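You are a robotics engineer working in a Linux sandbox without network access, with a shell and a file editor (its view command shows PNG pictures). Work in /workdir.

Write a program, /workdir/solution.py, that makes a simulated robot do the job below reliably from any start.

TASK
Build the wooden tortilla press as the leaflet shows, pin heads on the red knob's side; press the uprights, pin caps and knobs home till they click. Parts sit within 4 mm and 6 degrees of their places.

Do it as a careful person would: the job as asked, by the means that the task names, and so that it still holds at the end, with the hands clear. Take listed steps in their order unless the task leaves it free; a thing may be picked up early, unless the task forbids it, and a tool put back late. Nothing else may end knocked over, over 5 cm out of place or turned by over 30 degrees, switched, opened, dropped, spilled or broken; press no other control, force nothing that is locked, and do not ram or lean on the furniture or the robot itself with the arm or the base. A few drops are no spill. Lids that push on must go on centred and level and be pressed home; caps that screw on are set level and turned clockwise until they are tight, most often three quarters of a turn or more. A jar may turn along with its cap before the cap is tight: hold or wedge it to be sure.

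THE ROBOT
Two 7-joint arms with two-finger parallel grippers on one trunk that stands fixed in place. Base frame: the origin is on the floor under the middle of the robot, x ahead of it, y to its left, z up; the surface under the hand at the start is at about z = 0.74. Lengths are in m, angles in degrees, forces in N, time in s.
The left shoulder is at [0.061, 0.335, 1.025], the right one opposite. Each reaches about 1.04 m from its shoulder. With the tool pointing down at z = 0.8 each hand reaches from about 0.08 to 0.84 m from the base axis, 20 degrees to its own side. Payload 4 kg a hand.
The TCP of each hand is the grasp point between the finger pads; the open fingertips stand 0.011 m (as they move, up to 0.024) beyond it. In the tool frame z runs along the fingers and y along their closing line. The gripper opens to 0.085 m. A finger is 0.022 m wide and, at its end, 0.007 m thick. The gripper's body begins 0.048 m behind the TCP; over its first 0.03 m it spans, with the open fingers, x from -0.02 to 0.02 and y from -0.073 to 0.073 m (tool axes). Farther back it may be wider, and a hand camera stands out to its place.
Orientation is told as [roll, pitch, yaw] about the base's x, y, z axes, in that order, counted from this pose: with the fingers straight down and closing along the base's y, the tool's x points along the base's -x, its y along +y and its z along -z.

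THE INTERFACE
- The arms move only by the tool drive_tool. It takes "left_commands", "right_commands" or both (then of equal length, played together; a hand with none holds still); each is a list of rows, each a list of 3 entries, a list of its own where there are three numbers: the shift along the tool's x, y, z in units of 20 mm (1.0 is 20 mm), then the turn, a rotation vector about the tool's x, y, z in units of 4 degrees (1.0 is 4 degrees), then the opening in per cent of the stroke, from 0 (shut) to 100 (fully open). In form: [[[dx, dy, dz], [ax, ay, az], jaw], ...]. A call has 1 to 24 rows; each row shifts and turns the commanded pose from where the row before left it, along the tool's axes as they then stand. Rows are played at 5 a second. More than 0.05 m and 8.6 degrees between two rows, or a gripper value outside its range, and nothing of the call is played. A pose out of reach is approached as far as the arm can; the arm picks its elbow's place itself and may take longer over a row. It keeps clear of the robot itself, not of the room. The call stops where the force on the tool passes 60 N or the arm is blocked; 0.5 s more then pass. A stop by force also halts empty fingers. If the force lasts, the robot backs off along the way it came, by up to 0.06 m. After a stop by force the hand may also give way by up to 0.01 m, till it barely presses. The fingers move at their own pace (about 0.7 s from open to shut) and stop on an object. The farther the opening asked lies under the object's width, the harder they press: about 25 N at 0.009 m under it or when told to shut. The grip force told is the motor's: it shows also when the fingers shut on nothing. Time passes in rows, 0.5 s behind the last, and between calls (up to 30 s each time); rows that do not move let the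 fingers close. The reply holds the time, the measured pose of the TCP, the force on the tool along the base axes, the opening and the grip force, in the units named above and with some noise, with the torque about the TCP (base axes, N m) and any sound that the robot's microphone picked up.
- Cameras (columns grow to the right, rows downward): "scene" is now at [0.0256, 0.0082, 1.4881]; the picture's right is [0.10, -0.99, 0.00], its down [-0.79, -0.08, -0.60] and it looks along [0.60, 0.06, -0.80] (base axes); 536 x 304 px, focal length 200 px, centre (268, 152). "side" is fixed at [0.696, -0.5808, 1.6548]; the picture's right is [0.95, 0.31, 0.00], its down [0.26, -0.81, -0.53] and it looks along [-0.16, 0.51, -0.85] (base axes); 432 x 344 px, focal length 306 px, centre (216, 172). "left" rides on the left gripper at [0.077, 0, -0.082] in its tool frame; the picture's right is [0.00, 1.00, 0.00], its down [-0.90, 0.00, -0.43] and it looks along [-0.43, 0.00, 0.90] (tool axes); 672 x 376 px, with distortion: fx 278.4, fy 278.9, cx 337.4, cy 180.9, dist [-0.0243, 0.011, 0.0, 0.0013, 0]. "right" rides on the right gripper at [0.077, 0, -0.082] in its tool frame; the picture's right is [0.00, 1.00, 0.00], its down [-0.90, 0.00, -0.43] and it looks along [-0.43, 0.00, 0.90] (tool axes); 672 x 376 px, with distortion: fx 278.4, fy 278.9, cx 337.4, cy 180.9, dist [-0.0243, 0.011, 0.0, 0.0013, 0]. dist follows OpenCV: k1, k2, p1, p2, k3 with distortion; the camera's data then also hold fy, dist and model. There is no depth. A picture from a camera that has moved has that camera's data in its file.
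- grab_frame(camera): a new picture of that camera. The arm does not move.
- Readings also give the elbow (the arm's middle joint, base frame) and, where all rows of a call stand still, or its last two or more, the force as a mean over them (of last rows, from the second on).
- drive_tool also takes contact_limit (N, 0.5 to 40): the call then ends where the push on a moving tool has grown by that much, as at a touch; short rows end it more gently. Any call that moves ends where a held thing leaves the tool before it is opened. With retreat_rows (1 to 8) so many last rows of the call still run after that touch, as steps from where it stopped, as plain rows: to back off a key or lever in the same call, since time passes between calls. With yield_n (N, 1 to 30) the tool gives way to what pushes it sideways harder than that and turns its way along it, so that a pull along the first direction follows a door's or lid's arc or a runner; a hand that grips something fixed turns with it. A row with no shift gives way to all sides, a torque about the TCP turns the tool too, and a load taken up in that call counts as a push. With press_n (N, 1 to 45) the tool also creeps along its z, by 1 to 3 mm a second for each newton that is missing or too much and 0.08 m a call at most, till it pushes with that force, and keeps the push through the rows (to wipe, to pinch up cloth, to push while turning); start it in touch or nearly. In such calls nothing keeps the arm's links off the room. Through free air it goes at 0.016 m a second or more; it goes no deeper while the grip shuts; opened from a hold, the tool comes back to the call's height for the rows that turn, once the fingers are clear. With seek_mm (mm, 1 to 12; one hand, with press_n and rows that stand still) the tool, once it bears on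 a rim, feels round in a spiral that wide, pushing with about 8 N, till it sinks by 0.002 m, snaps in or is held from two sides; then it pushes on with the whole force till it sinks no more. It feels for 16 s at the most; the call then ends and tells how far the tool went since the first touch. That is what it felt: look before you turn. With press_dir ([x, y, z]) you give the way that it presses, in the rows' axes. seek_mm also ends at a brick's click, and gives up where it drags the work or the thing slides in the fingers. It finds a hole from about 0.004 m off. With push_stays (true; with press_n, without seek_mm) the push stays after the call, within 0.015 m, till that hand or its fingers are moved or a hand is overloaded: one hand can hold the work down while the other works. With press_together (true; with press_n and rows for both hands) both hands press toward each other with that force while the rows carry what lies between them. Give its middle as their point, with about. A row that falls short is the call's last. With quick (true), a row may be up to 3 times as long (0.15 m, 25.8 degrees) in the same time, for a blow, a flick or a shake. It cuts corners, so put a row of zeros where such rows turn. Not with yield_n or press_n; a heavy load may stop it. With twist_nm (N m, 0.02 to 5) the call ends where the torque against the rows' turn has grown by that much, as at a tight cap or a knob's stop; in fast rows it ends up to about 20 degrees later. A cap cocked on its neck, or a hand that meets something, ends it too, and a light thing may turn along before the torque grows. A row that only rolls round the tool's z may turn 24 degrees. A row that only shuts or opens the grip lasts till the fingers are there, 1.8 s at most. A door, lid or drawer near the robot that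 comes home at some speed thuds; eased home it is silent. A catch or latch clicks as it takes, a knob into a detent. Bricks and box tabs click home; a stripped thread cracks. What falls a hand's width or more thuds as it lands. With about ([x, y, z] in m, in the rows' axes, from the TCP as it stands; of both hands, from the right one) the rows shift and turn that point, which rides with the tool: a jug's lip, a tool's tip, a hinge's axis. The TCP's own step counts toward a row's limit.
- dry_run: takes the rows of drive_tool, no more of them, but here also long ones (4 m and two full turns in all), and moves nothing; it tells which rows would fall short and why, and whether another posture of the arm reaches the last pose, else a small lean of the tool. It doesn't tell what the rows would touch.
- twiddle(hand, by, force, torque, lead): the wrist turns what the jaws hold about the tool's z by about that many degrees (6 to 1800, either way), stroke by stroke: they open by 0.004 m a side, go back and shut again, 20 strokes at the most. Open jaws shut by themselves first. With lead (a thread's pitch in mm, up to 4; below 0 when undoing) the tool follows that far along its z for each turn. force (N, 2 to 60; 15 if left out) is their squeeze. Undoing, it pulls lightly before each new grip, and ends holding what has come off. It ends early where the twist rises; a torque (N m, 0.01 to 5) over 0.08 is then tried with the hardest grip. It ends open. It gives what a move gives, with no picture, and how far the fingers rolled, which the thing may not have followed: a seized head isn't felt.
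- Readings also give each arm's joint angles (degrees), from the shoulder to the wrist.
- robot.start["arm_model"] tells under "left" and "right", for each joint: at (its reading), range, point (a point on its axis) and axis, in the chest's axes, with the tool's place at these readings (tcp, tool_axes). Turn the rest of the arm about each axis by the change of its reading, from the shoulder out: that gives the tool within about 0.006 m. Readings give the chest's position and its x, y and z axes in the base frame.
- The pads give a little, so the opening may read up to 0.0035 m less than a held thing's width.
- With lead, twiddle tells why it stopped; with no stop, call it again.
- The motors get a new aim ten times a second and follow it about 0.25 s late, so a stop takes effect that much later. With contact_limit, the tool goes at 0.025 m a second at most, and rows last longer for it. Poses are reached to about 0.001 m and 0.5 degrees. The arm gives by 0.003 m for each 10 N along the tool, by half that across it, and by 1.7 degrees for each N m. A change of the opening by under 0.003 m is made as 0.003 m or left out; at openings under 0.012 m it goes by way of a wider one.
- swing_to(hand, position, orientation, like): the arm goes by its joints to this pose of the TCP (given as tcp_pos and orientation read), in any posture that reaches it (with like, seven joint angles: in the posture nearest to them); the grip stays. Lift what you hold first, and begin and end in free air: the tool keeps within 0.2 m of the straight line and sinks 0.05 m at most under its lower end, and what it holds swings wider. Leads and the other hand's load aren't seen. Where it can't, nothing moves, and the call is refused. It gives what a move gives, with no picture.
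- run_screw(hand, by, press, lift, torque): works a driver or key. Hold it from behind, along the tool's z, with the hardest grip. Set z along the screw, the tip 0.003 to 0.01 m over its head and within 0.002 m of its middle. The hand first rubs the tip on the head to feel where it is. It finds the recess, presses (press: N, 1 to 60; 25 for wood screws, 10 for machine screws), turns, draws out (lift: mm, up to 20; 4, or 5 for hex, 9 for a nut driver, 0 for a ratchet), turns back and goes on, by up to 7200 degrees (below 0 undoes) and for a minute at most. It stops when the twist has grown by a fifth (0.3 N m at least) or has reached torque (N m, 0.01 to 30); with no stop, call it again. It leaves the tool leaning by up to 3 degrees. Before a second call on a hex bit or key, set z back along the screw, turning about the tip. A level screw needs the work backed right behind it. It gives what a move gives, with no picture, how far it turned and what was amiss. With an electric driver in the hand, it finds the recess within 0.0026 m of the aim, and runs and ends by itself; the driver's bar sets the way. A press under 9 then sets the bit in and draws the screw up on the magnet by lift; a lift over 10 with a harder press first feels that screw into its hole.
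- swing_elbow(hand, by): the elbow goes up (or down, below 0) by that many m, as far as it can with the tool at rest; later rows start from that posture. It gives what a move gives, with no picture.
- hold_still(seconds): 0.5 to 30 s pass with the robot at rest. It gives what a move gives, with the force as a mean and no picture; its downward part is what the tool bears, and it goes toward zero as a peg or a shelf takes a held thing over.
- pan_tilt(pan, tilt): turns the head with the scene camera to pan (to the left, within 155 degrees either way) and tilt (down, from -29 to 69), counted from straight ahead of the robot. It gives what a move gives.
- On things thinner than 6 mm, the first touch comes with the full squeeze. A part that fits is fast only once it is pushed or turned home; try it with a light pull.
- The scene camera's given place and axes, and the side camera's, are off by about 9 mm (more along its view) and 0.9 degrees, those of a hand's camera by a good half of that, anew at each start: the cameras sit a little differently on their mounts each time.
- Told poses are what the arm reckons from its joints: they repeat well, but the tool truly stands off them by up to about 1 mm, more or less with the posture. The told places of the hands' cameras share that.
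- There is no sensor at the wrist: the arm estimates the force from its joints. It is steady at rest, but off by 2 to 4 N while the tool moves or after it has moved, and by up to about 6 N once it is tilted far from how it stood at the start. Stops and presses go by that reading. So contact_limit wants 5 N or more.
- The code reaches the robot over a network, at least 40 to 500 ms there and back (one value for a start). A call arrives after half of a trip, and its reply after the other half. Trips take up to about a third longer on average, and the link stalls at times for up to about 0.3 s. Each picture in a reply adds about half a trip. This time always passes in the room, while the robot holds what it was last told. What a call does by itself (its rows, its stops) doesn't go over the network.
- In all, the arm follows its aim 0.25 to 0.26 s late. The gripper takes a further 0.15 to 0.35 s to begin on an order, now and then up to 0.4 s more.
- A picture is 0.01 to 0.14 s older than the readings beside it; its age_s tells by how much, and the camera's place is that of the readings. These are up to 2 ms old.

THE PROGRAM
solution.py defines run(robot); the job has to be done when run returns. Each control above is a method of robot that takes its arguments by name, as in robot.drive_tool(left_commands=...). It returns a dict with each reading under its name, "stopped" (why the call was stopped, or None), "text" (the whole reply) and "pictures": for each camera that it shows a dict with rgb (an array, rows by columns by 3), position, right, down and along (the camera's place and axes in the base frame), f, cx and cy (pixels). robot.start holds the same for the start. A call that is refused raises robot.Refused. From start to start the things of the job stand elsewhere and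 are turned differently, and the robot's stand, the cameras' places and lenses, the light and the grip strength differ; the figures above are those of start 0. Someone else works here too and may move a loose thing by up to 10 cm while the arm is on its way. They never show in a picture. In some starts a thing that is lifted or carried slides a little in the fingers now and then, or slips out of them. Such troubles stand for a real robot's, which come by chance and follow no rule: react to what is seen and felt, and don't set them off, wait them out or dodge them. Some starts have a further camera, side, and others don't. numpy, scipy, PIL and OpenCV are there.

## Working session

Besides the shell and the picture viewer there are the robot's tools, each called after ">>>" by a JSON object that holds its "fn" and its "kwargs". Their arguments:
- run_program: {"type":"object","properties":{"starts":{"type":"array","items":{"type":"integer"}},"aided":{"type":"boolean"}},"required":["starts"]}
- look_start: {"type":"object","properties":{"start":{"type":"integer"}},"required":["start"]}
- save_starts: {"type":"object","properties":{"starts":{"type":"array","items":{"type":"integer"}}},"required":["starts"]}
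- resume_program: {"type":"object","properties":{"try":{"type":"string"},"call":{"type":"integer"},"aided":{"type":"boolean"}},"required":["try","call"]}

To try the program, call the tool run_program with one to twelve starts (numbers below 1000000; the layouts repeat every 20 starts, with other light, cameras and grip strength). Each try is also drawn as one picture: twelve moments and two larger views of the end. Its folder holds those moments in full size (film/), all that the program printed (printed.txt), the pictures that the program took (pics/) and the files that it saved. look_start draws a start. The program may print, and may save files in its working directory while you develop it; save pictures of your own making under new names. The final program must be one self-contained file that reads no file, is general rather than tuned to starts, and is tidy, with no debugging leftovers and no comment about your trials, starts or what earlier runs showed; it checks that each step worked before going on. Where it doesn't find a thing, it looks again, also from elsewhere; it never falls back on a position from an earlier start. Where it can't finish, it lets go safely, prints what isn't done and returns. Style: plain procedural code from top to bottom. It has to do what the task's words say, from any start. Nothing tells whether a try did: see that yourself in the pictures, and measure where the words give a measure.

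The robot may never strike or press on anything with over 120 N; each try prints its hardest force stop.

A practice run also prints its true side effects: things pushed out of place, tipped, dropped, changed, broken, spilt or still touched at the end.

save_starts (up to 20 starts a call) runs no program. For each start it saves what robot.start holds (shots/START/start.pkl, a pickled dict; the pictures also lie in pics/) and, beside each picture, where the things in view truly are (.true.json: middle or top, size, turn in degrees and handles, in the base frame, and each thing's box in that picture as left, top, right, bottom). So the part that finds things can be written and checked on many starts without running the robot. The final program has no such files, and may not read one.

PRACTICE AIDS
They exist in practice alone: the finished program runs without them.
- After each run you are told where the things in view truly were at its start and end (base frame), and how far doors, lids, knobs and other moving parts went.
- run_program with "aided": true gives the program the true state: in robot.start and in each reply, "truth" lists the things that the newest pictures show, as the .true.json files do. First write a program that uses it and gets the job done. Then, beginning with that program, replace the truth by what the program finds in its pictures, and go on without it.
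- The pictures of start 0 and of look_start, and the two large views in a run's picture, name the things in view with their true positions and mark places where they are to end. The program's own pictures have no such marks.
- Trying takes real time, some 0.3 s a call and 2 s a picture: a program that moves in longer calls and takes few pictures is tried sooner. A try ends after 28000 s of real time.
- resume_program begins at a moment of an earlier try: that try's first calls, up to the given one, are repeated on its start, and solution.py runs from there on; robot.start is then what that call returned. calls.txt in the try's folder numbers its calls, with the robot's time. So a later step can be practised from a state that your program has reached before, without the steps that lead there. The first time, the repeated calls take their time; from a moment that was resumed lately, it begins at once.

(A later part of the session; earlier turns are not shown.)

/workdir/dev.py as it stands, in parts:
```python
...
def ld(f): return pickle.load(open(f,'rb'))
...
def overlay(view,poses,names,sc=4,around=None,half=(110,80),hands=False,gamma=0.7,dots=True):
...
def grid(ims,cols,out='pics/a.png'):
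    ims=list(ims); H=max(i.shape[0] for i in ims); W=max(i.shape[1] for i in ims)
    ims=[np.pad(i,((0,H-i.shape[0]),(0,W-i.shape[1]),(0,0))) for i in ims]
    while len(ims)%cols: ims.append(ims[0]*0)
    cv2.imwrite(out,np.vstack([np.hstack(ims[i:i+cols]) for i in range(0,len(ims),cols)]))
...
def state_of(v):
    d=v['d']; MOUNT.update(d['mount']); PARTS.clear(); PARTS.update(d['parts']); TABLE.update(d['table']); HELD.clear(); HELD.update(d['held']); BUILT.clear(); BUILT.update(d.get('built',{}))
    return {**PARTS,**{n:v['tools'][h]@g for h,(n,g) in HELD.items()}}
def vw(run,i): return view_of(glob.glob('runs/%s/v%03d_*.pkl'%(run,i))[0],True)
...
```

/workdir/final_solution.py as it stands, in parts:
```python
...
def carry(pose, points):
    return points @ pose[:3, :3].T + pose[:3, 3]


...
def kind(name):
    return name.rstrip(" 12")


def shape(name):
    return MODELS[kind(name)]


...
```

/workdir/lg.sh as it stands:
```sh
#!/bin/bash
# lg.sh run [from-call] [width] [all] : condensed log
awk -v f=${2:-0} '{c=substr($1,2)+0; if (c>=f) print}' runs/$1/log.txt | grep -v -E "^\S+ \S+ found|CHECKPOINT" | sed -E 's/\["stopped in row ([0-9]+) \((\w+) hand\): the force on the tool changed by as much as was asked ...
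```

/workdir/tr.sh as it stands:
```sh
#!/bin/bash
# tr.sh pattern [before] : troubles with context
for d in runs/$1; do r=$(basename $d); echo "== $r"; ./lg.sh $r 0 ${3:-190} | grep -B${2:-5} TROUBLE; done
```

```bash
cd /workdir; ./tr.sh '026_start3[6789]' 7 200
```

```text
== 026_start36
[0 0s/1] start
[69 127s/39] STEP 0 cheek
[69 127s/40] take base left cost 0.1684 lean 0 0 open 0.035 False
[82 165s/40] TROUBLE the fingers missed the base
--
[700 1170s/99] sits short pin [-0.3 -0.5 11.8] [0. -0.] short pin err [-0.4 -0.2 1.4] tilt 90/90
[702 1174s/99] poke short pin left 47 1.0948
[711 1186s/100] pushed [0. 0. 0.2] [0. 0.] [0.2 -2.4 1.5]
[716 1192s/101] sits short pin [0.3 -0.3 0.1] [0. -0.] short pin err [-0.5 1.1 0.7] tilt 90/90
[716 1192s/101] STEP 10 cap
[716 1192s/102] take cap 2 left cost 2.8906 lean 30 30 open 0.036 False
[721 1202s/102] confirm cap 2 0.2964 [0.4 0. ]
[721 1202s/102] TROUBLE the cap 2 isn't where it was
== 026_start37
[460 685s/70] felt [-0.4 3.5 17.2] [-0. -0.4] [1.3 0.5 1. ]
[461 687s/70] pressed [-0.1 2.7 16.9] [-0.1 -0.1] [0.2 1.4 9.2]
[465 692s/70] {'contact_limit': 7} [touch 4]
[465 692s/70] felt [0.5 -0.8 15.6] [0. 0.1] [0.4 1.1 0.1]
[466 710s/70] {'press_n': 10, 'seek_mm': 4} ['the left tool went since the first touch: [-0.0051, -0.0007, -0.0018]']
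[466 710s/70] pressed [-1. 3.3 14.3] [0.6 0.9] [4.3 -1.6 8.4]
[468 710s/70] base check post 1 0.1257
[469 712s/70] TROUBLE the post 1 doesn't go into its place
--
[531 805s/81] felt [0.5 2.6 16. ] [0.2 -0.2] [1.1 -0.5 -0.7]
[532 808s/81] pressed [0.5 -0. 15.3] [0. 0.5] [0.7 1.9 10.3]
[536 813s/81] {'contact_limit': 7} [touch 4]
[536 813s/81] felt [0.2 -0.2 14.9] [-0.2 -0.1] [1.9 2.1 0.3]
[537 830s/81] {'press_n': 10, 'seek_mm': 4} ['the left tool went since the first touch: [0.0039, -0.0004, -0.0054]']
[537 830s/81] pressed [0.5 -5.1 10. ] [-0.8 0.9] [5.2 5.8 3.8]
[539 831s/81] base check post 1 0.163
[540 832s/81] TROUBLE the post 1 doesn't go into its place
== 026_start38
[138 234s/47] pressed home [0.7 0.1 -2.4] [-1.1 -0.1] [-7. 5.3 35.5]
[143 241s/48] sits cheek 1 [0. -0.1 0.1] [0. 0.] cheek 1 err [-0.7 0.5 -0. ] tilt 0/0
[143 241s/48] STEP 1 cheek
[143 241s/48] drag cheek 2 [0.045 0. 0. ]
[147 253s/48] poke cheek 2 right 20 0.3026
[153 260s/49] {'contact_limit': 5} [touch 3]
[159 269s/51] take cheek 2 left cost 2.0416 lean 52 38 open 0.05 False
[175 300s/52] TROUBLE the fingers missed the cheek 2
--
[374 602s/70] sits long pin [0.3 0.4 11.3] [0. 0.] long pin err [-0.4 0.4 -0.4] tilt 90/90
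[376 604s/70] poke long pin right 47 1.0406
[385 615s/70] pushed [0. 0. 0.4] [0. -0.] [2.3 -1.7 -1.6]
[390 620s/71] sits long pin [0.3 0.4 0.6] [0. -0.] long pin err [-0.3 0.1 -0.4] tilt 90/90
[390 620s/71] STEP 4 cap
[390 620s/72] take cap 1 left cost 2.8467 lean 52 52 open 0.036 False
[407 652s/73] {} ['stopped in row 3 (left hand): the held thing left the tool; the commanded pose is now the measured one']
[409 653s/73] TROUBLE the cap 1 has slipped out of the fingers
== 026_start39
[350 536s/63] base check cap 1 0.6113
[351 539s/63] {} ['heard: snap']
[351 539s/63] squeeze 14 (([-5.5, 12.2, 3.6]), ([1.8, -6.8, -0. ]), ([0.4348, 0.0281, 0.8061])) (([4. , -13.5, 1.8]), ([-1.8, 6.8, 0. ]), ([0.4661, -0.1195, 0.8053]))
[360 550s/64] sits cap 1 [1.2 -0.5 1.2] [-0.1 -0.3] cap 1 err [0.3 0.3 -1.1] tilt 90/90
[360 550s/64] STEP 5 red knob
[360 550s/64] take red knob left cost 0.2244 lean 38 38 open 0.042 False
[367 563s/65] confirm red knob 0.0 [0.6 0. ]
[367 563s/65] TROUBLE the red knob isn't where it was
--
[518 789s/81] felt [-2.6 0.2 18. ] [0. 0.] [0. -1. 1.8]
[519 791s/81] pressed [-2.3 -0.4 18. ] [-0.3 0.2] [0. -1.7 9.4]
[523 797s/81] {'contact_limit': 7} [touch 4]
[523 797s/81] felt [0.6 0.7 17.8] [-0.3 -0.2] [0.8 0.3 1.8]
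[524 814s/81] {'press_n': 10, 'seek_mm': 4} ['the right tool went since the first touch: [-0.0024, 0.0023, -0.0026]']
[524 814s/81] pressed [3.1 1.7 15.2] [-0.2 0.3] [2.9 -1.5 10.7]
[526 815s/81] base check post 1 0.5497
[527 816s/81] TROUBLE the post 1 doesn't go into its place
```

```bash
cd /workdir; ./lg.sh 026_start37 400 170 1 | awk '{c=substr($1,2)+0; if (c<=560) print}' | grep -v -E "contact_limit|pressed \[|felt" | head -70; ./lg.sh 026_start39 470 170 1 | awk '{c=substr($1,2)+0; if (c<=530) print}' | grep -v -E "contact_limit|pressed \[" | head -30
```

```text
[403 608s/68] confirm post 1 0.8627 [0.9 1.3]
[403 608s/68] sight 59 post 1 err [0.8 -0.2 -0.1] tilt 0/0 
[411 620s/68] shut 0.018 41.4 [1. 0.5 -1.2]
[414 622s/69] grip post 1 0.8248 [-0.2 0.3 -0.2] [0.3 -0.8 -0.2]
[414 622s/69] sight 60 post 1 err [1.6 -0.4 -0. ] tilt 0/0
[414 622s/69] bring post 1 0.2642 0.026 44
[418 628s/69] grip post 1 0.8248 [-0.1 0.2 0.1] [0.1 -0.1 -0.1]
[418 628s/69] confirm base 0.6293 [0.3 0.1]
[418 628s/69] sight 61 base err [0.5 0.6 -0.4] tilt 0/0 post 1 err [1.8 0.2 0.2] tilt 0/1
[426 637s/69] grip post 1 0.7606 [-0.2 0. 0.2] [0. -0.2 -0. ]
[426 637s/69] sight 62 post 1 err [2.3 -0.6 -0.1] tilt 0/1
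[426 637s/69] confirm base 0.4837 [0.3 0. ]
[466 710s/70] {'press_n': 10, 'seek_mm': 4} ['the left tool went since the first touch: [-0.0051, -0.0007, -0.0018]']
[468 710s/70] base check post 1 0.1257
[469 712s/70] TROUBLE the post 1 doesn't go into its place
[485 732s/72] confirm base 0.434 [1.1 1. ]
[485 732s/79] confirm base 0.6401 [11.6 1.4]
[485 732s/79] confirm plate 0.5119 [1.3 0.6]
[485 732s/79] STEP 6 post
[487 744s/80] bring post 1 0.188 0.026 44
[491 750s/80] grip post 1 0.3895 [0.5 0. -0.4] [0.1 -0. -0.2]
[491 750s/81] grip again post 1 0.8923 [-4.4 -0.1 -1.6] [-0.1 11.9 0.3] 11.9855
[491 750s/81] confirm base 0.6139 [0.3 0.3]
[491 750s/81] sight 67 base err [0. -0.6 -0.2] tilt 0/0 post 1 err [1.6 -0.1 -0.8] tilt 11/15
[497 757s/81] grip post 1 0.8292 [-0.2 0. 0.2] [-0. -0.1 0.1]
[497 757s/81] sight 68 post 1 err [1.5 -0.9 0.1] tilt 0/3
[497 757s/81] confirm base 0.4035 [0.5 0. ]
[537 830s/81] {'press_n': 10, 'seek_mm': 4} ['the left tool went since the first touch: [0.0039, -0.0004, -0.0054]']
[539 831s/81] base check post 1 0.163
[540 832s/81] TROUBLE the post 1 doesn't go into its place
[547 849s/82] swing_to {'hand': 'right'} []
[559 859s/83] confirm base 0.5145 [4.7 0.7]
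[559 859s/89] confirm base 0.7709 [11.6 0.6]
[559 859s/89] confirm plate 0.6376 [0.4 0.1]
[559 859s/89] STEP 6 post
[471 719s/80] grip post 1 0.7511 [0.2 0.3 -0.1] [0. 0.1 0.2]
[471 719s/80] sight 73 post 1 err [0.6 -0.8 0.1] tilt 89/90
[471 719s/80] bring post 1 0.4055 0.044 75
[476 729s/81] grip post 1 0.7236 [0.8 -0. 1. ] [-0. -0.4 -0.1]
[476 729s/81] confirm base 0.6715 [2. 0.1]
[476 729s/81] sight 74 base err [0.2 -2.3 0.2] tilt 0/0 post 1 err [0.4 -0.7 1. ] tilt 0/1
[484 738s/81] grip post 1 0.7705 [0.9 -0. 0.1] [0. -1.1 -0. ]
[484 738s/81] sight 75 post 1 err [0.1 -0.8 -0. ] tilt 1/1
[484 738s/81] confirm base 0.644 [0.3 0. ]
[488 744s/81] felt [-0.4 -0.7 18. ] [-0.2 0.1] [0.4 0.3 3. ]
[493 751s/81] felt [1. -0.4 18. ] [-0.3 0. ] [2. 0.6 3.3]
[498 759s/81] felt [-0.8 0.5 17.9] [-0.2 -0. ] [0.6 0.2 2.9]
[503 766s/81] felt [-0.6 -2. 18. ] [0.1 0.1] [0.9 0.3 2.8]
[508 774s/81] felt [0.4 0.5 17.9] [-0.1 -0. ] [2.3 -0.4 2.3]
[513 782s/81] felt [2.8 -0.9 17.8] [-0.3 0.3] [2. -0.3 2.9]
[518 789s/81] felt [-2.6 0.2 18. ] [0. 0.] [0. -1. 1.8]
[523 797s/81] felt [0.6 0.7 17.8] [-0.3 -0.2] [0.8 0.3 1.8]
[524 814s/81] {'press_n': 10, 'seek_mm': 4} ['the right tool went since the first touch: [-0.0024, 0.0023, -0.0026]']
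[526 815s/81] base check post 1 0.5497
[527 816s/81] TROUBLE the post 1 doesn't go into its place
```

```bash
cd /workdir; cat > q.py <<'E'
exec(open('dev.py').read())
ims=[]
for run,i in (('026_start37',62),('026_start37',68),('026_start39',75),('026_start34',70)):
    v=vw(run,i); W=state_of(v); c=carry(W['post 1'],np.array([0,0,0.0]))
    ims.append(overlay(v,W,[n for n in W if n!='leaflet'],sc=2.5,around=c,half=(150,110)))
    for t in v['d']['r']['truth']:
        if t['name'] in('lever post','tortilla press base'): print(run,i,t)
    print(W['post 1'], carry(W['post 1'],shape('post 1')['middle']))
grid(ims,2)
E
python3 q.py
```

```text
026_start37 62 {'name': 'tortilla press base', 'centre': [0.603, 0.16, 0.756], 'size': [0.18, 0.28, 0.032], 'yaw': 89.0, 'tilt': 0, 'foot_top_z': [0.74, 0.772]}
026_start37 62 {'name': 'lever post', 'centre': [0.761, -0.091, 0.749], 'size': [0.018, 0.036, 0.096], 'yaw': 90.0, 'tilt': 90, 'foot_top_z': [0.74, 0.758]}
026_start37 62 {'name': 'lever post', 'centre': [0.712, 0.181, 0.825], 'size': [0.018, 0.036, 0.096], 'yaw': -91.0, 'tilt': 1, 'foot_top_z': [0.776, 0.873]}
[[-0.0243  0.9997 -0.0022  0.7141]
 [-0.9997 -0.0243  0.0031  0.1803]
 [ 0.0031  0.0023  1.      0.7949]
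 [ 0.      0.      0.      1.    ]] [0.714  0.1804 0.8249]
026_start37 68 {'name': 'tortilla press base', 'centre': [0.592, 0.162, 0.756], 'size': [0.18, 0.28, 0.032], 'yaw': 90.0, 'tilt': 0, 'foot_top_z': [0.74, 0.772]}
026_start37 68 {'name': 'lever post', 'centre': [0.761, -0.091, 0.749], 'size': [0.018, 0.036, 0.096], 'yaw': 90.0, 'tilt': 90, 'foot_top_z': [0.74, 0.758]}
026_start37 68 {'name': 'lever post', 'centre': [0.701, 0.184, 0.825], 'size': [0.018, 0.036, 0.096], 'yaw': -90.0, 'tilt': 3, 'foot_top_z': [0.776, 0.874]}
[[-0.0029  1.     -0.0051  0.7024]
 [-1.     -0.0029  0.0019  0.183 ]
 [ 0.0019  0.0051  1.      0.795 ]
 [ 0.      0.      0.      1.    ]] [0.7022 0.183  0.825 ]
026_start39 75 {'name': 'tortilla press base', 'centre': [0.557, -0.02, 0.756], 'size': [0.18, 0.28, 0.032], 'yaw': 105.0, 'tilt': 0, 'foot_top_z': [0.74, 0.772]}
026_start39 75 {'name': 'lever post', 'centre': [0.72, -0.255, 0.749], 'size': [0.018, 0.036, 0.096], 'yaw': 52.0, 'tilt': 90, 'foot_top_z': [0.74, 0.758]}
026_start39 75 {'name': 'lever post', 'centre': [0.669, -0.014, 0.825], 'size': [0.018, 0.036, 0.096], 'yaw': -75.0, 'tilt': 1, 'foot_top_z': [0.777, 0.873]}
[[-0.2519 -0.9678 -0.0025  0.6692]
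 [ 0.9678 -0.2519  0.0006 -0.0153]
 [-0.0012 -0.0023  1.      0.7956]
 [ 0.      0.      0.      1.    ]] [ 0.6691 -0.0153  0.8256]
026_start34 70 {'name': 'tortilla press base', 'centre': [0.46, -0.072, 0.756], 'size': [0.18, 0.28, 0.032], 'yaw': -102.0, 'tilt': 0, 'foot_top_z': [0.74, 0.772]}
026_start34 70 {'name': 'lever post', 'centre': [0.618, -0.278, 0.749], 'size': [0.018, 0.036, 0.096], 'yaw': -53.0, 'tilt': 90, 'foot_top_z': [0.74, 0.758]}
026_start34 70 {'name': 'lever post', 'centre': [0.357, -0.027, 0.819], 'size': [0.018, 0.036, 0.096], 'yaw': 78.0, 'tilt': 0, 'foot_top_z': [0.771, 0.867]}
[[ 0.2112 -0.9774  0.0013  0.3574]
 [ 0.9774  0.2112 -0.0034 -0.027 ]
 [ 0.003   0.002   1.      0.7952]
 [ 0.      0.      0.      1.    ]] [ 0.3574 -0.0271  0.8252]
```

View /workdir/pics/a.png

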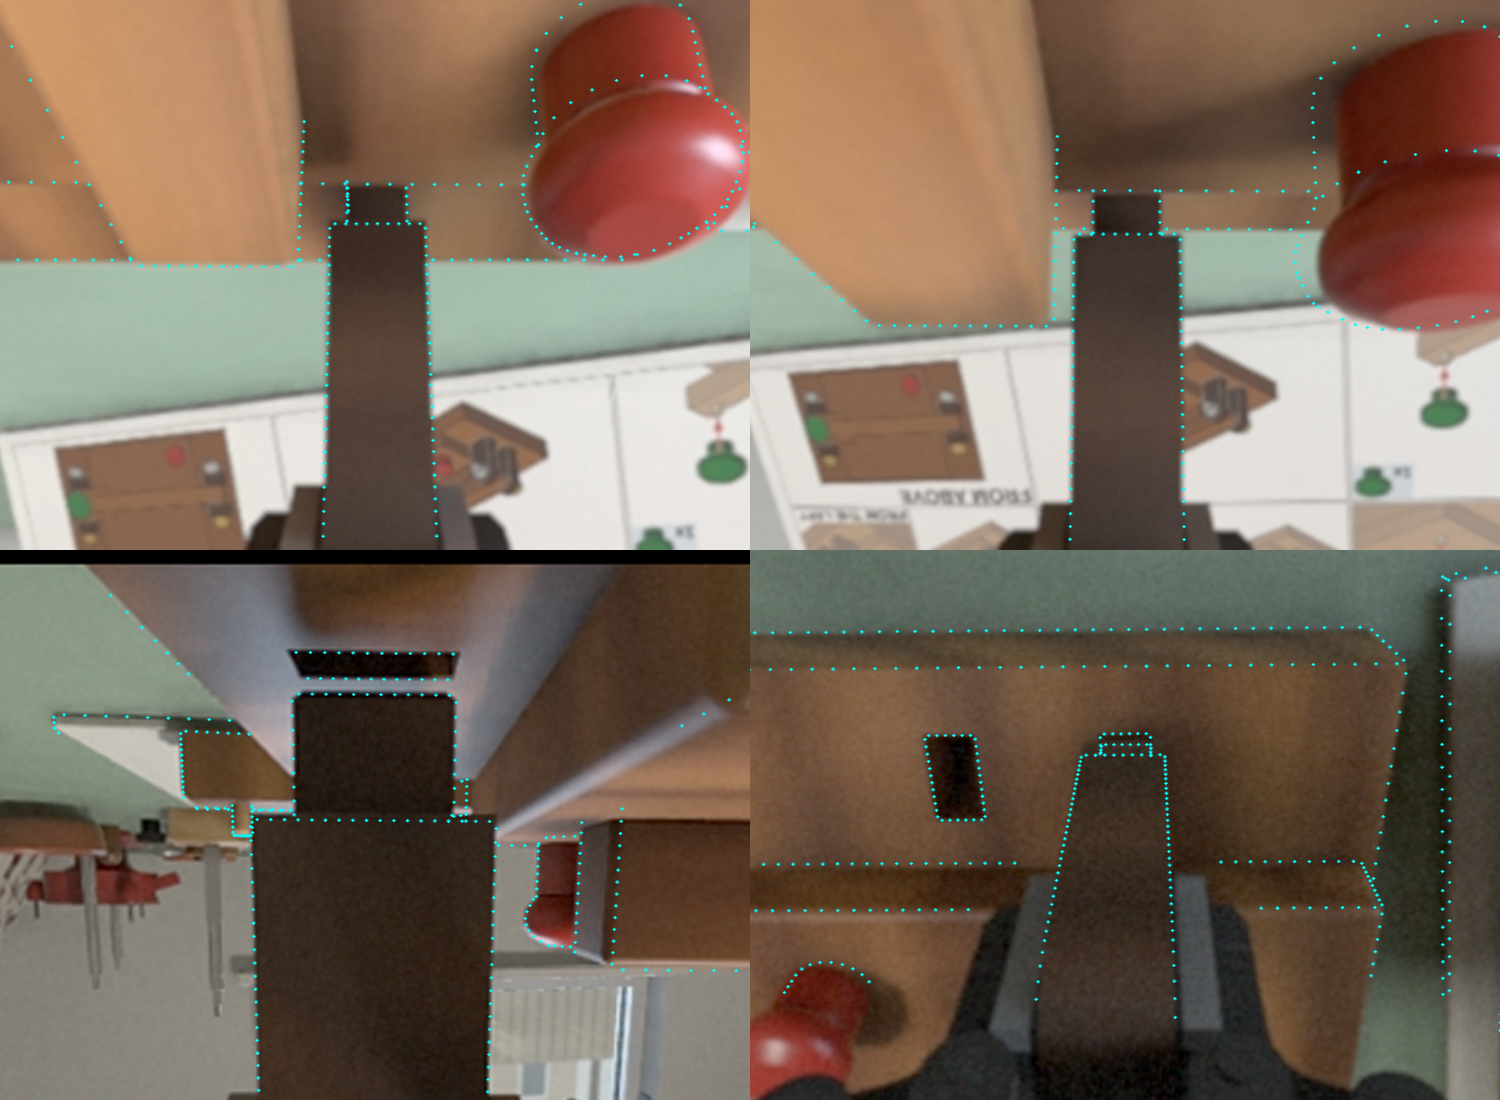

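```bash
cd /workdir; cat > t55.py <<'E'
import glob,re,collections
S=collections.defaultdict(list); T=collections.Counter(); n=0
for f in sorted(glob.glob('runs/02[0-6]_start*/log.txt')):
    felt=0; lean=None; n+=1
    for l in open(f):
        w=l.split()
        if len(w)<3: continue
        if w[2]=='bring': lean=w[-1]; felt=0
        if w[2]=='felt': felt+=1
        if w[2]=='base' and w[3]=='check':
            k=' '.join(w[4:-1]).rstrip(' 12'); S[k].append((felt,int(lean or -1),f[5:16],w[0]))
        if w[2]=='TROUBLE': T[re.sub(r' [12]','',' '.join(w[3:]))]+=1
print(n)
for k,v in S.items():
    print(k,len(v),sorted(collections.Counter(a[0] for a in v).items()))
    print('    ',[a for a in v if a[0]>=4])
for k,c in T.most_common(): print(c,k)
E
python3 t55.py
```

```text
34
cheek 49 [(1, 37), (2, 8), (3, 1), (6, 1), (7, 1), (8, 1)]
     [(8, 59, '021_start9/', '[290'), (6, 44, '026_start36', '[208'), (7, 44, '026_start38', '[288')]
plate 24 [(1, 24)]
     []
long pin 21 [(1, 21)]
     []
cap 40 [(1, 38), (2, 2)]
     []
red knob 23 [(1, 9), (2, 7), (3, 3), (4, 2), (5, 1), (8, 1)]
     [(8, 15, '025_start34', '[408'), (4, 15, '025_start34', '[466'), (4, 30, '025_start35', '[467'), (5, 30, '026_start36', '[498')]
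post 46 [(1, 27), (2, 11), (3, 2), (8, 6)]
     [(8, 60, '025_start35', '[681'), (8, 59, '025_start35', '[753'), (8, 0, '026_start34', '[470'), (8, 44, '026_start37', '[468'), (8, 44, '026_start37', '[539'), (8, 75, '026_start39', '[526')]
lever 21 [(1, 21)]
     []
short pin 21 [(1, 18), (2, 3)]
     []
green knob 18 [(1, 17), (3, 1)]
     []
9 no cheek can be grasped
6 the post doesn't go into its place
6 no long pin is found
5 the cap isn't where it was
5 no hand can get to the short pin
5 no green knob is found
4 the right arm can't get to the place of the post
3 the red knob isn't where it was
3 the cheek has slipped out of the fingers
3 the post has slipped out of the fingers
3 the base isn't where it was
3 the base isn't found
2 in sabotage the cap isn't where it was
2 the long pin isn't where it was
2 the cap has slipped out of the fingers
2 the short pin doesn't go into its place
1 the cap isn't in its place
1 the lever has slipped out of the fingers
1 the part isn't seen in the fingers
1 the fingers missed the long pin
1 the short pin isn't where it was
1 the short pin didn't slide as it should
1 the cheek isn't fully in its place
1 the long pin didn't slide as it should
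1 in sabotage the fingers met something beside the post
1 in sabotage the short pin has slipped out of the fingers
1 the cheek isn't where it was
1 the right arm can't get to the place of the cheek
1 the short pin has slipped out of the fingers
1 the fingers met something beside the lever
1 the lever isn't fully in its place
1 the lever isn't where it was
1 the red knob doesn't go into its place
1 the fingers met something above the red knob
1 the fingers missed the base
1 the fingers missed the cheek
```

```bash
cd /workdir; grep -n "check_grip\|view_poses\|VIEW_SWAY\|\"clicked\"" p*.py main*.py fake.py dbg.py; cat fake.py | head -80
```

```text
p2_fit.py:7:VIEW_SWAY = 0.0002
p2_fit.py:145:                    rows[:, sway:sway + 3] = change * VIEW_SWAY
p4_arm.py:22:    NOW["clicked"] = NOW.get("clicked") or any(line.startswith("heard") and ("snap" in line or "click" in line)
p4_arm.py:481:def view_poses(hand, target, distance, direction=-EZ):
p4_arm.py:498:    if not go_to_best(hand, *view_poses(hand, target, distance, direction)):
p5_c_task.py:19:def check_grip(hand, view):
p5_c_task.py:46:        check_grip(hand, view)
p5_c_task.py:112:            check_grip(hand, snap(hand))
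p5_c_task.py:408:    NOW["clicked"] = False
p5_c_task.py:416:    if not NOW["clicked"]:
p5_c_task.py:484:        if NOW["clicked"] or NOW["stopped"]:
p5_c_task.py:492:    NOW["clicked"], host = False, job["host"]
p5_c_task.py:501:    if not NOW["clicked"]:
fake.py:69:def check_grip(*a): return True
"""offline kinematic stand-in: tests the planning only"""
import sys,time,traceback
exec(open('dev.py').read())
VERB='-v' in sys.argv
class Refused(Exception): pass
class Fake:
    Refused=Refused
    def __init__(s,start):
        s.start=start; s.q={h:np.radians(start[h+'_joint angles']) for h in HANDS}; s.jaw={h:100. for h in HANDS}; s.t=0; s.calls=0; s.swings=0; s.loaded_swings=0; s.notes=[]; s.low=9
        s.pose={h:s.fk(h) for h in HANDS}
    def fk(s,h):
        R,p,_,_=forward(h,s.q[h][None]); return frame(R[0],p[0])
    def reply(s):
        r={'stopped':None,'text':'','clock':s.t,'pictures':{}}
        for h in HANDS:
            P=s.pose[h]; r[h+'_tcp_pos']=list(P[:3,3]); r[h+'_orientation']=list(Rotation.from_matrix(P[:3,:3]@TOOL_DOWN).as_euler('xyz',degrees=True))
            r[h+'_joint angles']=list(np.degrees(s.q[h])); r[h+'_elbow']=list(forward(h,s.q[h][None])[3][0,3]); r[h+'_force']=[0,0,0]; r[h+'_gripper_force']=0
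            r[h+'_finger_gap']=max(s.jaw[h]/100*STROKE, NOW.get(h+' grasp',{'width':0})['width'] if h in HELD or s.__dict__.get('grab')==h else 0)
        return r
    def drive_tool(s,left_commands=None,right_commands=None,**o):
        s.calls+=1
        for h,rows in (('left',left_commands),('right',right_commands)):
            if not rows: continue
            assert len(rows)<=24
            path=[]; P=s.pose[h]
            for d,a,j in rows:
                if np.linalg.norm(d)*.02>.05 or np.linalg.norm(a)*4>8.6: raise Refused('row too long')
                P=P@frame(Rotation.from_rotvec(np.radians(np.array(a)*4.)).as_matrix(),np.array(d)*.02); path.append(P); s.jaw[h]=j
            tr=follow(h,s.q[h][None],np.array(path)[None])[0]
            lo,hi=ARM[h]['range'].T; ok=((tr>lo)&(tr<hi)).all(1)
            if not ok.all():
                s.notes.append('short %s in %s'%(h,[f.name for f in traceback.extract_stack()][-6:-3]))
                k=np.argmin(ok)
                if k: s.q[h]=tr[k-1]; s.pose[h]=path[k-1]
            else: s.q[h]=tr[-1]; s.pose[h]=P
            if any(np.linalg.norm(r[0])>0 for r in rows):
                st=[f.name for f in traceback.extract_stack()]
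                if not any(n in st for n in ('feel','drag','shift_both','draw_base_near','leave_end')) and st[-5:-3]!=['release','slide']:
                    top=heights({n:p for n,p in world().items() if n!=load(h)}); g=s.reply()[h+'_finger_gap']
                    hr=headroom(top,np.array(path),np.vstack(hand_cloud(g))).min()
                    if hr<0: s.notes.append('hit %.0f %s in %s'%(hr*1000,h,st[-7:-3]))
        s.t+=len(left_commands or right_commands)*.2+.8
        r=s.reply()
        if o.get('press_n',0)>30 or (left_commands and right_commands): r['text']='heard: snap'
        return r
    def swing_elbow(s,hand,by):
        a,c=postures(hand,s.pose[hand][None]); a=a[0]; z=forward(hand,a)[3][:,3,2]; z0=forward(hand,s.q[hand][None])[3][0,3,2]
        ok=np.isfinite(c[0])&(a[:,5]*s.q[hand][5]>0)&(np.abs(a-s.q[hand]).max(1)<1.6)&(z<z0+by)&(z>z0); s.notes.append('elbow')
        if ok.any(): s.q[hand]=follow(hand,a[ok][z[ok].argmax()][None],s.pose[hand][None,None])[0,0]
        return s.reply()
    def dry_run(s,**k): s.calls+=1; return {}
    def swing_to(s,hand,position,orientation,like):
        if int(abs(np.sum(like)-np.degrees(s.q[hand]).sum()))%4==0: s.notes.append('refused'); raise Refused('no way')
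        s.q[hand]=np.radians(like); s.pose[hand]=s.fk(hand); s.t+=6; s.calls+=1; s.swings+=1; s.loaded_swings+=hand in HELD; return s.reply()
def dbg(*a):
    if VERB and a[0] not in('felt','shut','sits','pressed home','pushed','squeeze','eased','start') or a[0] in('TROUBLE','drag'): print('   ',*[np.round(x,3) if isinstance(x,(np.ndarray,float)) else x for x in a])
    if a[0]=='take': STAT.append('%s%s:%.1f%s'%(a[2][0],a[1].split()[0][:2] if 'knob' in a[1] or 'pin' in a[1] else a[1][:2],a[4],'L' if a[-1] else ''))
    if a[0]=='drag': STAT.append('DRAG')
def checkpoint(*a,**k): pass
def rel(*a): return ''
def F(h): return ''
def truth_of(n): return ''
def lean_of(p): return round(float(np.degrees(np.arccos(np.clip(-p[2,2],-1,1)))))
def dev_start(r,steps): return 'start'
def snap(hand): return {'id':0}
def confirm(*a,**k): return True
def confirm_hinged(*a): pass
def refit(*a,**k): return 1,None
def check_grip(*a): return True
def holds_on(h): return True
_lo=look_over
def look_over(hand,name,job):
    _lo(hand,name,job)
    if kind(name)=='cap': note(name,seated(name,job))
def take_stock(o): survey(o)
def get_bearings(o):
    survey(o)
    for hand in HANDS[::-1]:
        park(OTHER[hand]); side=ARM[hand]['side']
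        for x,y in ((0.8, 0), (0.1, -0.8 * side), (-0.3, 0.2 * side), (0.4, 0.6 * side)): look(hand, middle_of("base"), 0.25, unit(np.array([x, y, -1.0])))
```

```bash
cd /workdir; cat t53.py; cat t54.py
```

```text
from dev import *
out=[]
runs=sorted(glob.glob('runs/02[0356]_*'))
for k in map(int,sys.argv[1:]):
  if k>=len(runs): break
  run=runs[k]; ref=None; last=None
  for f in sorted(glob.glob(run+'/v*.pkl')):
    d=ld(f); h=d['hand']
    if h not in d['held']: 
        if not d['held']: ref=None
        continue
    v=view_of(f,True); W=state_of(v); NOW.update(d['r']); name,grip=HELD[h]; here=v['tools'][h]
    T=[t for t in d['r'].get('truth',[]) if NAMES.get(t['name'])==kind(name)]
    if not T: continue
    m=carry(here@grip,shape(name)['middle']); T=min(T,key=lambda t:np.linalg.norm(m-t['centre']))
    if np.linalg.norm(m-T['centre'])>0.03: continue
    q0,p0=refit(name,[v],world(),[here@grip],freedom((0.001,0.0006,0.001),(0.6,1.5,0.6),here[:3,:3]))
    starts=[here@shift(x,0,z)@turn(EY,a)@grip for x,z in [(0,0)]+list(circle(0.006,6)) for a in (-12,0,12)]
    q1,p1=refit(name,[v],world(),starts,freedom((0.003,0.0003,0.003),(1,6,1),here[:3,:3]))
    def err(p): return carry(p,shape(name)['middle'])-T['centre'], np.degrees(np.arccos(np.clip(p[2,2],-1,1)))-T['tilt']
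    if ref is None: ref=q0
    out.append(dict(f=f,call=d['call'],name=name,ref=ref,q0=q0,q1=q1,e0=err(p0),e1=err(p1),px=np.abs(bounds(v,name,p1)-bounds(v,name,p0)).max(),p0=p0,p1=p1,T=T,here=here,grip=grip))
pickle.dump(out,open('grips%s.pkl'%sys.argv[1],'wb')); print(len(runs),len(out))
from dev import *
G=ld('grips0.pkl')+ld('grips1.pkl'); G.sort(key=lambda g:g['f'])
def bad(g,k):
    e,t=g['e'+k]; t=abs(t) if abs(t)<150 else 0
    return np.linalg.norm(e)>0.0032 or t>2.6
print(len(G),'bad0',sum(bad(g,'0') for g in G),'bad1',sum(bad(g,'1') for g in G))
for g in G:
    if bad(g,'0') or (bad(g,'1') and g['q1']>g['q0']+0.06):
        print(g['f'][5:22],g['call'],'%-10s ref %.2f q0 %.2f q1 %.2f px %4.1f'%(g['name'],g['ref'],g['q0'],g['q1'],g['px']),'| e0 %4.1f %5.1f'%(np.linalg.norm(g['e0'][0])*1000,g['e0'][1]),'| e1 %4.1f %5.1f'%(np.linalg.norm(g['e1'][0])*1000,g['e1'][1]),'B0'*bool(bad(g,'0')),'B1'*bool(bad(g,'1')))
```

```bash
cd /workdir; cat > q.py <<'E'
from dev import *
import collections
G=ld('grips0.pkl')+ld('grips1.pkl')
def bad(g,k):
    e,t=g['e'+k]; t=abs(t) if abs(t)<150 else 0
    return np.linalg.norm(e)>0.004 or t>4
print(len(G),sum(bad(g,'0') for g in G))
for name,rule in (('q0<.55,+.15',lambda g:g['q0']<.55 and g['q1']>max(.45,g['q0']+.15) and g['px']>3),('q0<.6,+.08',lambda g:g['q0']<.6 and g['q1']>max(.45,g['q0']+.08) and g['px']>3),
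   ('q0<.6,+.05',lambda g:g['q0']<.6 and g['q1']>max(.4,g['q0']+.05) and g['px']>3),('+.1',lambda g:g['q1']>max(.4,g['q0']+.1) and g['px']>3),('q0<.4',lambda g:g['q0']<.4)):
    C=collections.defaultdict(lambda:[0,0,0,0])
    for g in G: C[kind(g['name'])][2*bool(bad(g,'0'))+bool(rule(g))]+=1
    print(name,'[ok quiet, ok alarm, bad quiet, bad alarm]',dict(C))
for g in G:
    if bad(g,'0'): print(g['f'][5:22],g['call'],'%-10s ref %.2f q0 %.2f q1 %.2f px %4.1f'%(g['name'],g['ref'],g['q0'],g['q1'],g['px']),'| e0 %4.1f %5.1f'%(np.linalg.norm(g['e0'][0])*1000,g['e0'][1]),'| e1 %4.1f %5.1f'%(np.linalg.norm(g['e1'][0])*1000,g['e1'][1]))
E
python3 q.py
```

```text
1053 43
q0<.55,+.15 [ok quiet, ok alarm, bad quiet, bad alarm] {'cheek': [214, 4, 2, 2], 'plate': [75, 1, 0, 0], 'long pin': [70, 3, 5, 0], 'cap': [143, 3, 3, 0], 'red knob': [74, 0, 8, 1], 'post': [193, 4, 3, 10], 'lever': [76, 0, 0, 0], 'short pin': [77, 4, 6, 0], 'green knob': [69, 0, 3, 0]}
q0<.6,+.08 [ok quiet, ok alarm, bad quiet, bad alarm] {'cheek': [210, 8, 2, 2], 'plate': [75, 1, 0, 0], 'long pin': [66, 7, 5, 0], 'cap': [141, 5, 3, 0], 'red knob': [73, 1, 7, 2], 'post': [191, 6, 0, 13], 'lever': [76, 0, 0, 0], 'short pin': [75, 6, 6, 0], 'green knob': [69, 0, 2, 1]}
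q0<.6,+.05 [ok quiet, ok alarm, bad quiet, bad alarm] {'cheek': [207, 11, 2, 2], 'plate': [75, 1, 0, 0], 'long pin': [65, 8, 5, 0], 'cap': [141, 5, 3, 0], 'red knob': [73, 1, 6, 3], 'post': [191, 6, 0, 13], 'lever': [76, 0, 0, 0], 'short pin': [73, 8, 6, 0], 'green knob': [68, 1, 1, 2]}
+.1 [ok quiet, ok alarm, bad quiet, bad alarm] {'cheek': [209, 9, 2, 2], 'plate': [75, 1, 0, 0], 'long pin': [68, 5, 4, 1], 'cap': [141, 5, 3, 0], 'red knob': [73, 1, 8, 1], 'post': [190, 7, 0, 13], 'lever': [76, 0, 0, 0], 'short pin': [73, 8, 5, 1], 'green knob': [68, 1, 3, 0]}
q0<.4 [ok quiet, ok alarm, bad quiet, bad alarm] {'cheek': [213, 5, 3, 1], 'plate': [75, 1, 0, 0], 'long pin': [73, 0, 5, 0], 'cap': [140, 6, 3, 0], 'red knob': [73, 1, 4, 5], 'post': [195, 2, 7, 6], 'lever': [76, 0, 0, 0], 'short pin': [79, 2, 6, 0], 'green knob': [68, 1, 3, 0]}
020_start1/v084_r 566 post 1     ref 0.77 q0 0.34 q1 0.88 px  4.4 | e0  4.7  -6.5 | e1  0.9   0.8
020_start5/v044_r 273 long pin   ref 0.52 q0 0.61 q1 0.73 px  0.5 | e0  4.5   1.9 | e1  4.0   1.1
020_start5/v045_r 281 long pin   ref 0.52 q0 0.75 q1 0.78 px  0.3 | e0  5.3   1.7 | e1  5.1   1.0
020_start5/v046_r 287 long pin   ref 0.52 q0 0.49 q1 0.80 px  2.8 | e0  4.0  -0.5 | e1  1.6   1.3
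023_start10/v019_ 111 cheek 1    ref 0.24 q0 0.24 q1 0.69 px  9.7 | e0  3.3  -4.1 | e1  2.2  -0.9
025_start34/v053_ 359 red knob   ref 0.82 q0 0.44 q1 0.52 px  9.7 | e0  1.4  -7.5 | e1  9.2   3.7
025_start34/v054_ 366 red knob   ref 0.82 q0 0.44 q1 0.55 px  0.3 | e0  1.4  -8.5 | e1  0.8  -8.5
025_start34/v055_ 408 red knob   ref 0.82 q0 0.38 q1 0.39 px  4.4 | e0  2.8 -19.3 | e1  8.9 -19.0
025_start34/v061_ 442 red knob   ref 0.82 q0 0.35 q1 0.40 px  1.2 | e0  3.6 -19.2 | e1  4.1 -16.8
025_start34/v062_ 447 red knob   ref 0.82 q0 0.43 q1 0.51 px 10.2 | e0  3.7 -18.9 | e1 12.8  -7.1
025_start34/v063_ 466 red knob   ref 0.82 q0 0.30 q1 0.46 px  1.8 | e0  2.9 -18.8 | e1  5.4  -8.9
026_start34/v069_ 443 post 1     ref 0.67 q0 0.54 q1 0.67 px 18.1 | e0  6.2   0.2 | e1  1.4   1.2
026_start34/v070_ 449 post 1     ref 0.67 q0 0.56 q1 0.79 px 17.6 | e0  6.1   0.8 | e1  1.9   1.3
026_start34/v071_ 470 post 1     ref 0.67 q0 0.59 q1 0.83 px 14.6 | e0  5.4   0.2 | e1  1.5   1.6
026_start34/v081_ 523 post 1     ref 0.67 q0 0.50 q1 0.69 px 18.1 | e0 10.7  -3.6 | e1  4.7   5.6
026_start36/v064_ 432 cap 1      ref 0.45 q0 0.77 q1 0.75 px  0.2 | e0  3.9  -4.2 | e1  4.0  -4.2
026_start38/v041_ 247 cheek 2    ref 0.70 q0 0.59 q1 0.61 px  0.7 | e0  1.3  -4.7 | e1  1.2  -3.5
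026_start38/v042_ 255 cheek 2    ref 0.70 q0 0.64 q1 0.68 px  0.1 | e0  0.9  -4.0 | e1  0.9  -3.3
026_start38/v088_ 595 red knob   ref 0.58 q0 0.31 q1 0.56 px  5.0 | e0  1.7  -6.7 | e1 10.4   3.7
020_start3/v057_l 379 red knob   ref 0.73 q0 0.53 q1 0.63 px  1.9 | e0  0.6  -5.6 | e1  0.4  -2.4
020_start6/v044_l 287 long pin   ref 0.81 q0 0.64 q1 0.76 px  5.8 | e0  0.8  -7.9 | e1  7.3  -6.6
020_start6/v047_l 306 long pin   ref 0.90 q0 0.90 q1 0.90 px  5.0 | e0  0.8  -8.6 | e1  1.6  -8.9
020_start6/v099_l 658 short pin  ref 0.67 q0 0.65 q1 0.75 px  9.9 | e0  7.0  -0.9 | e1  3.1   0.6
020_start6/v102_l 679 short pin  ref 0.69 q0 0.69 q1 0.49 px 16.4 | e0  0.9  -9.4 | e1  4.6   2.4
020_start6/v103_l 683 short pin  ref 0.69 q0 0.76 q1 0.81 px  6.8 | e0  0.8  -4.6 | e1  2.4  -5.0
020_start6/v113_r 756 cap 2      ref 0.47 q0 0.60 q1 0.69 px  2.5 | e0  8.2  14.0 | e1  7.7   3.0
020_start6/v114_r 764 cap 2      ref 0.47 q0 0.67 q1 0.69 px  0.1 | e0  8.4  14.0 | e1  8.1  14.5
020_start6/v118_l 796 green knob ref 0.71 q0 0.45 q1 0.53 px  3.5 | e0  0.8  -4.5 | e1  3.4  -4.7
020_start6/v119_l 804 green knob ref 0.71 q0 0.42 q1 0.44 px 16.0 | e0  1.1  -4.4 | e1  5.0   8.8
020_start6/v120_l 810 green knob ref 0.71 q0 0.40 q1 0.49 px  5.9 | e0  1.5  -4.4 | e1  7.8   2.8
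023_start9/v034_l 214 cheek 2    ref 0.70 q0 0.41 q1 0.87 px 10.3 | e0  2.4  -7.3 | e1  0.8  -0.1
023_start9/v141_r 869 short pin  ref 0.76 q0 0.76 q1 0.74 px  0.1 | e0  0.4 -11.0 | e1  0.5 -10.3
025_start33/v092_ 577 red knob   ref 0.49 q0 0.21 q1 0.54 px  2.7 | e0  1.6  -6.4 | e1  5.3   2.4
025_start35/v102_ 681 post 2     ref 0.73 q0 0.27 q1 0.76 px  6.3 | e0  3.6  -5.7 | e1  2.1  -1.4
025_start35/v130_ 898 short pin  ref 0.88 q0 0.85 q1 0.85 px  0.3 | e0  1.5  -9.8 | e1  2.3  -9.6
025_start35/v133_ 919 short pin  ref 0.88 q0 0.88 q1 0.88 px  0.7 | e0  0.9 -10.0 | e1  2.0  -9.7
026_start37/v063_ 468 post 1     ref 0.82 q0 0.43 q1 0.81 px 12.0 | e0  8.1 -13.6 | e1  2.1  -4.9
026_start37/v067_ 491 post 1     ref 0.82 q0 0.39 q1 0.89 px 12.0 | e0  8.3 -14.8 | e1  1.9  -3.3
026_start37/v069_ 539 post 1     ref 0.82 q0 0.21 q1 0.66 px 22.3 | e0 10.4 -20.7 | e1  6.2  -7.7
026_start37/v073_ 566 post 1     ref 0.82 q0 0.31 q1 0.65 px 16.7 | e0 10.4 -22.4 | e1  4.1  -6.0
026_start39/v076_ 526 post 1     ref 0.75 q0 0.48 q1 0.75 px  5.9 | e0  3.0  -9.5 | e1  1.2  -0.8
026_start39/v080_ 551 post 1     ref 0.75 q0 0.43 q1 0.79 px  6.8 | e0  4.3 -10.0 | e1  1.3  -0.6
026_start39/v104_ 703 post 2     ref 0.65 q0 0.34 q1 0.73 px 12.6 | e0  6.1  -3.7 | e1  1.0  -1.8
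```

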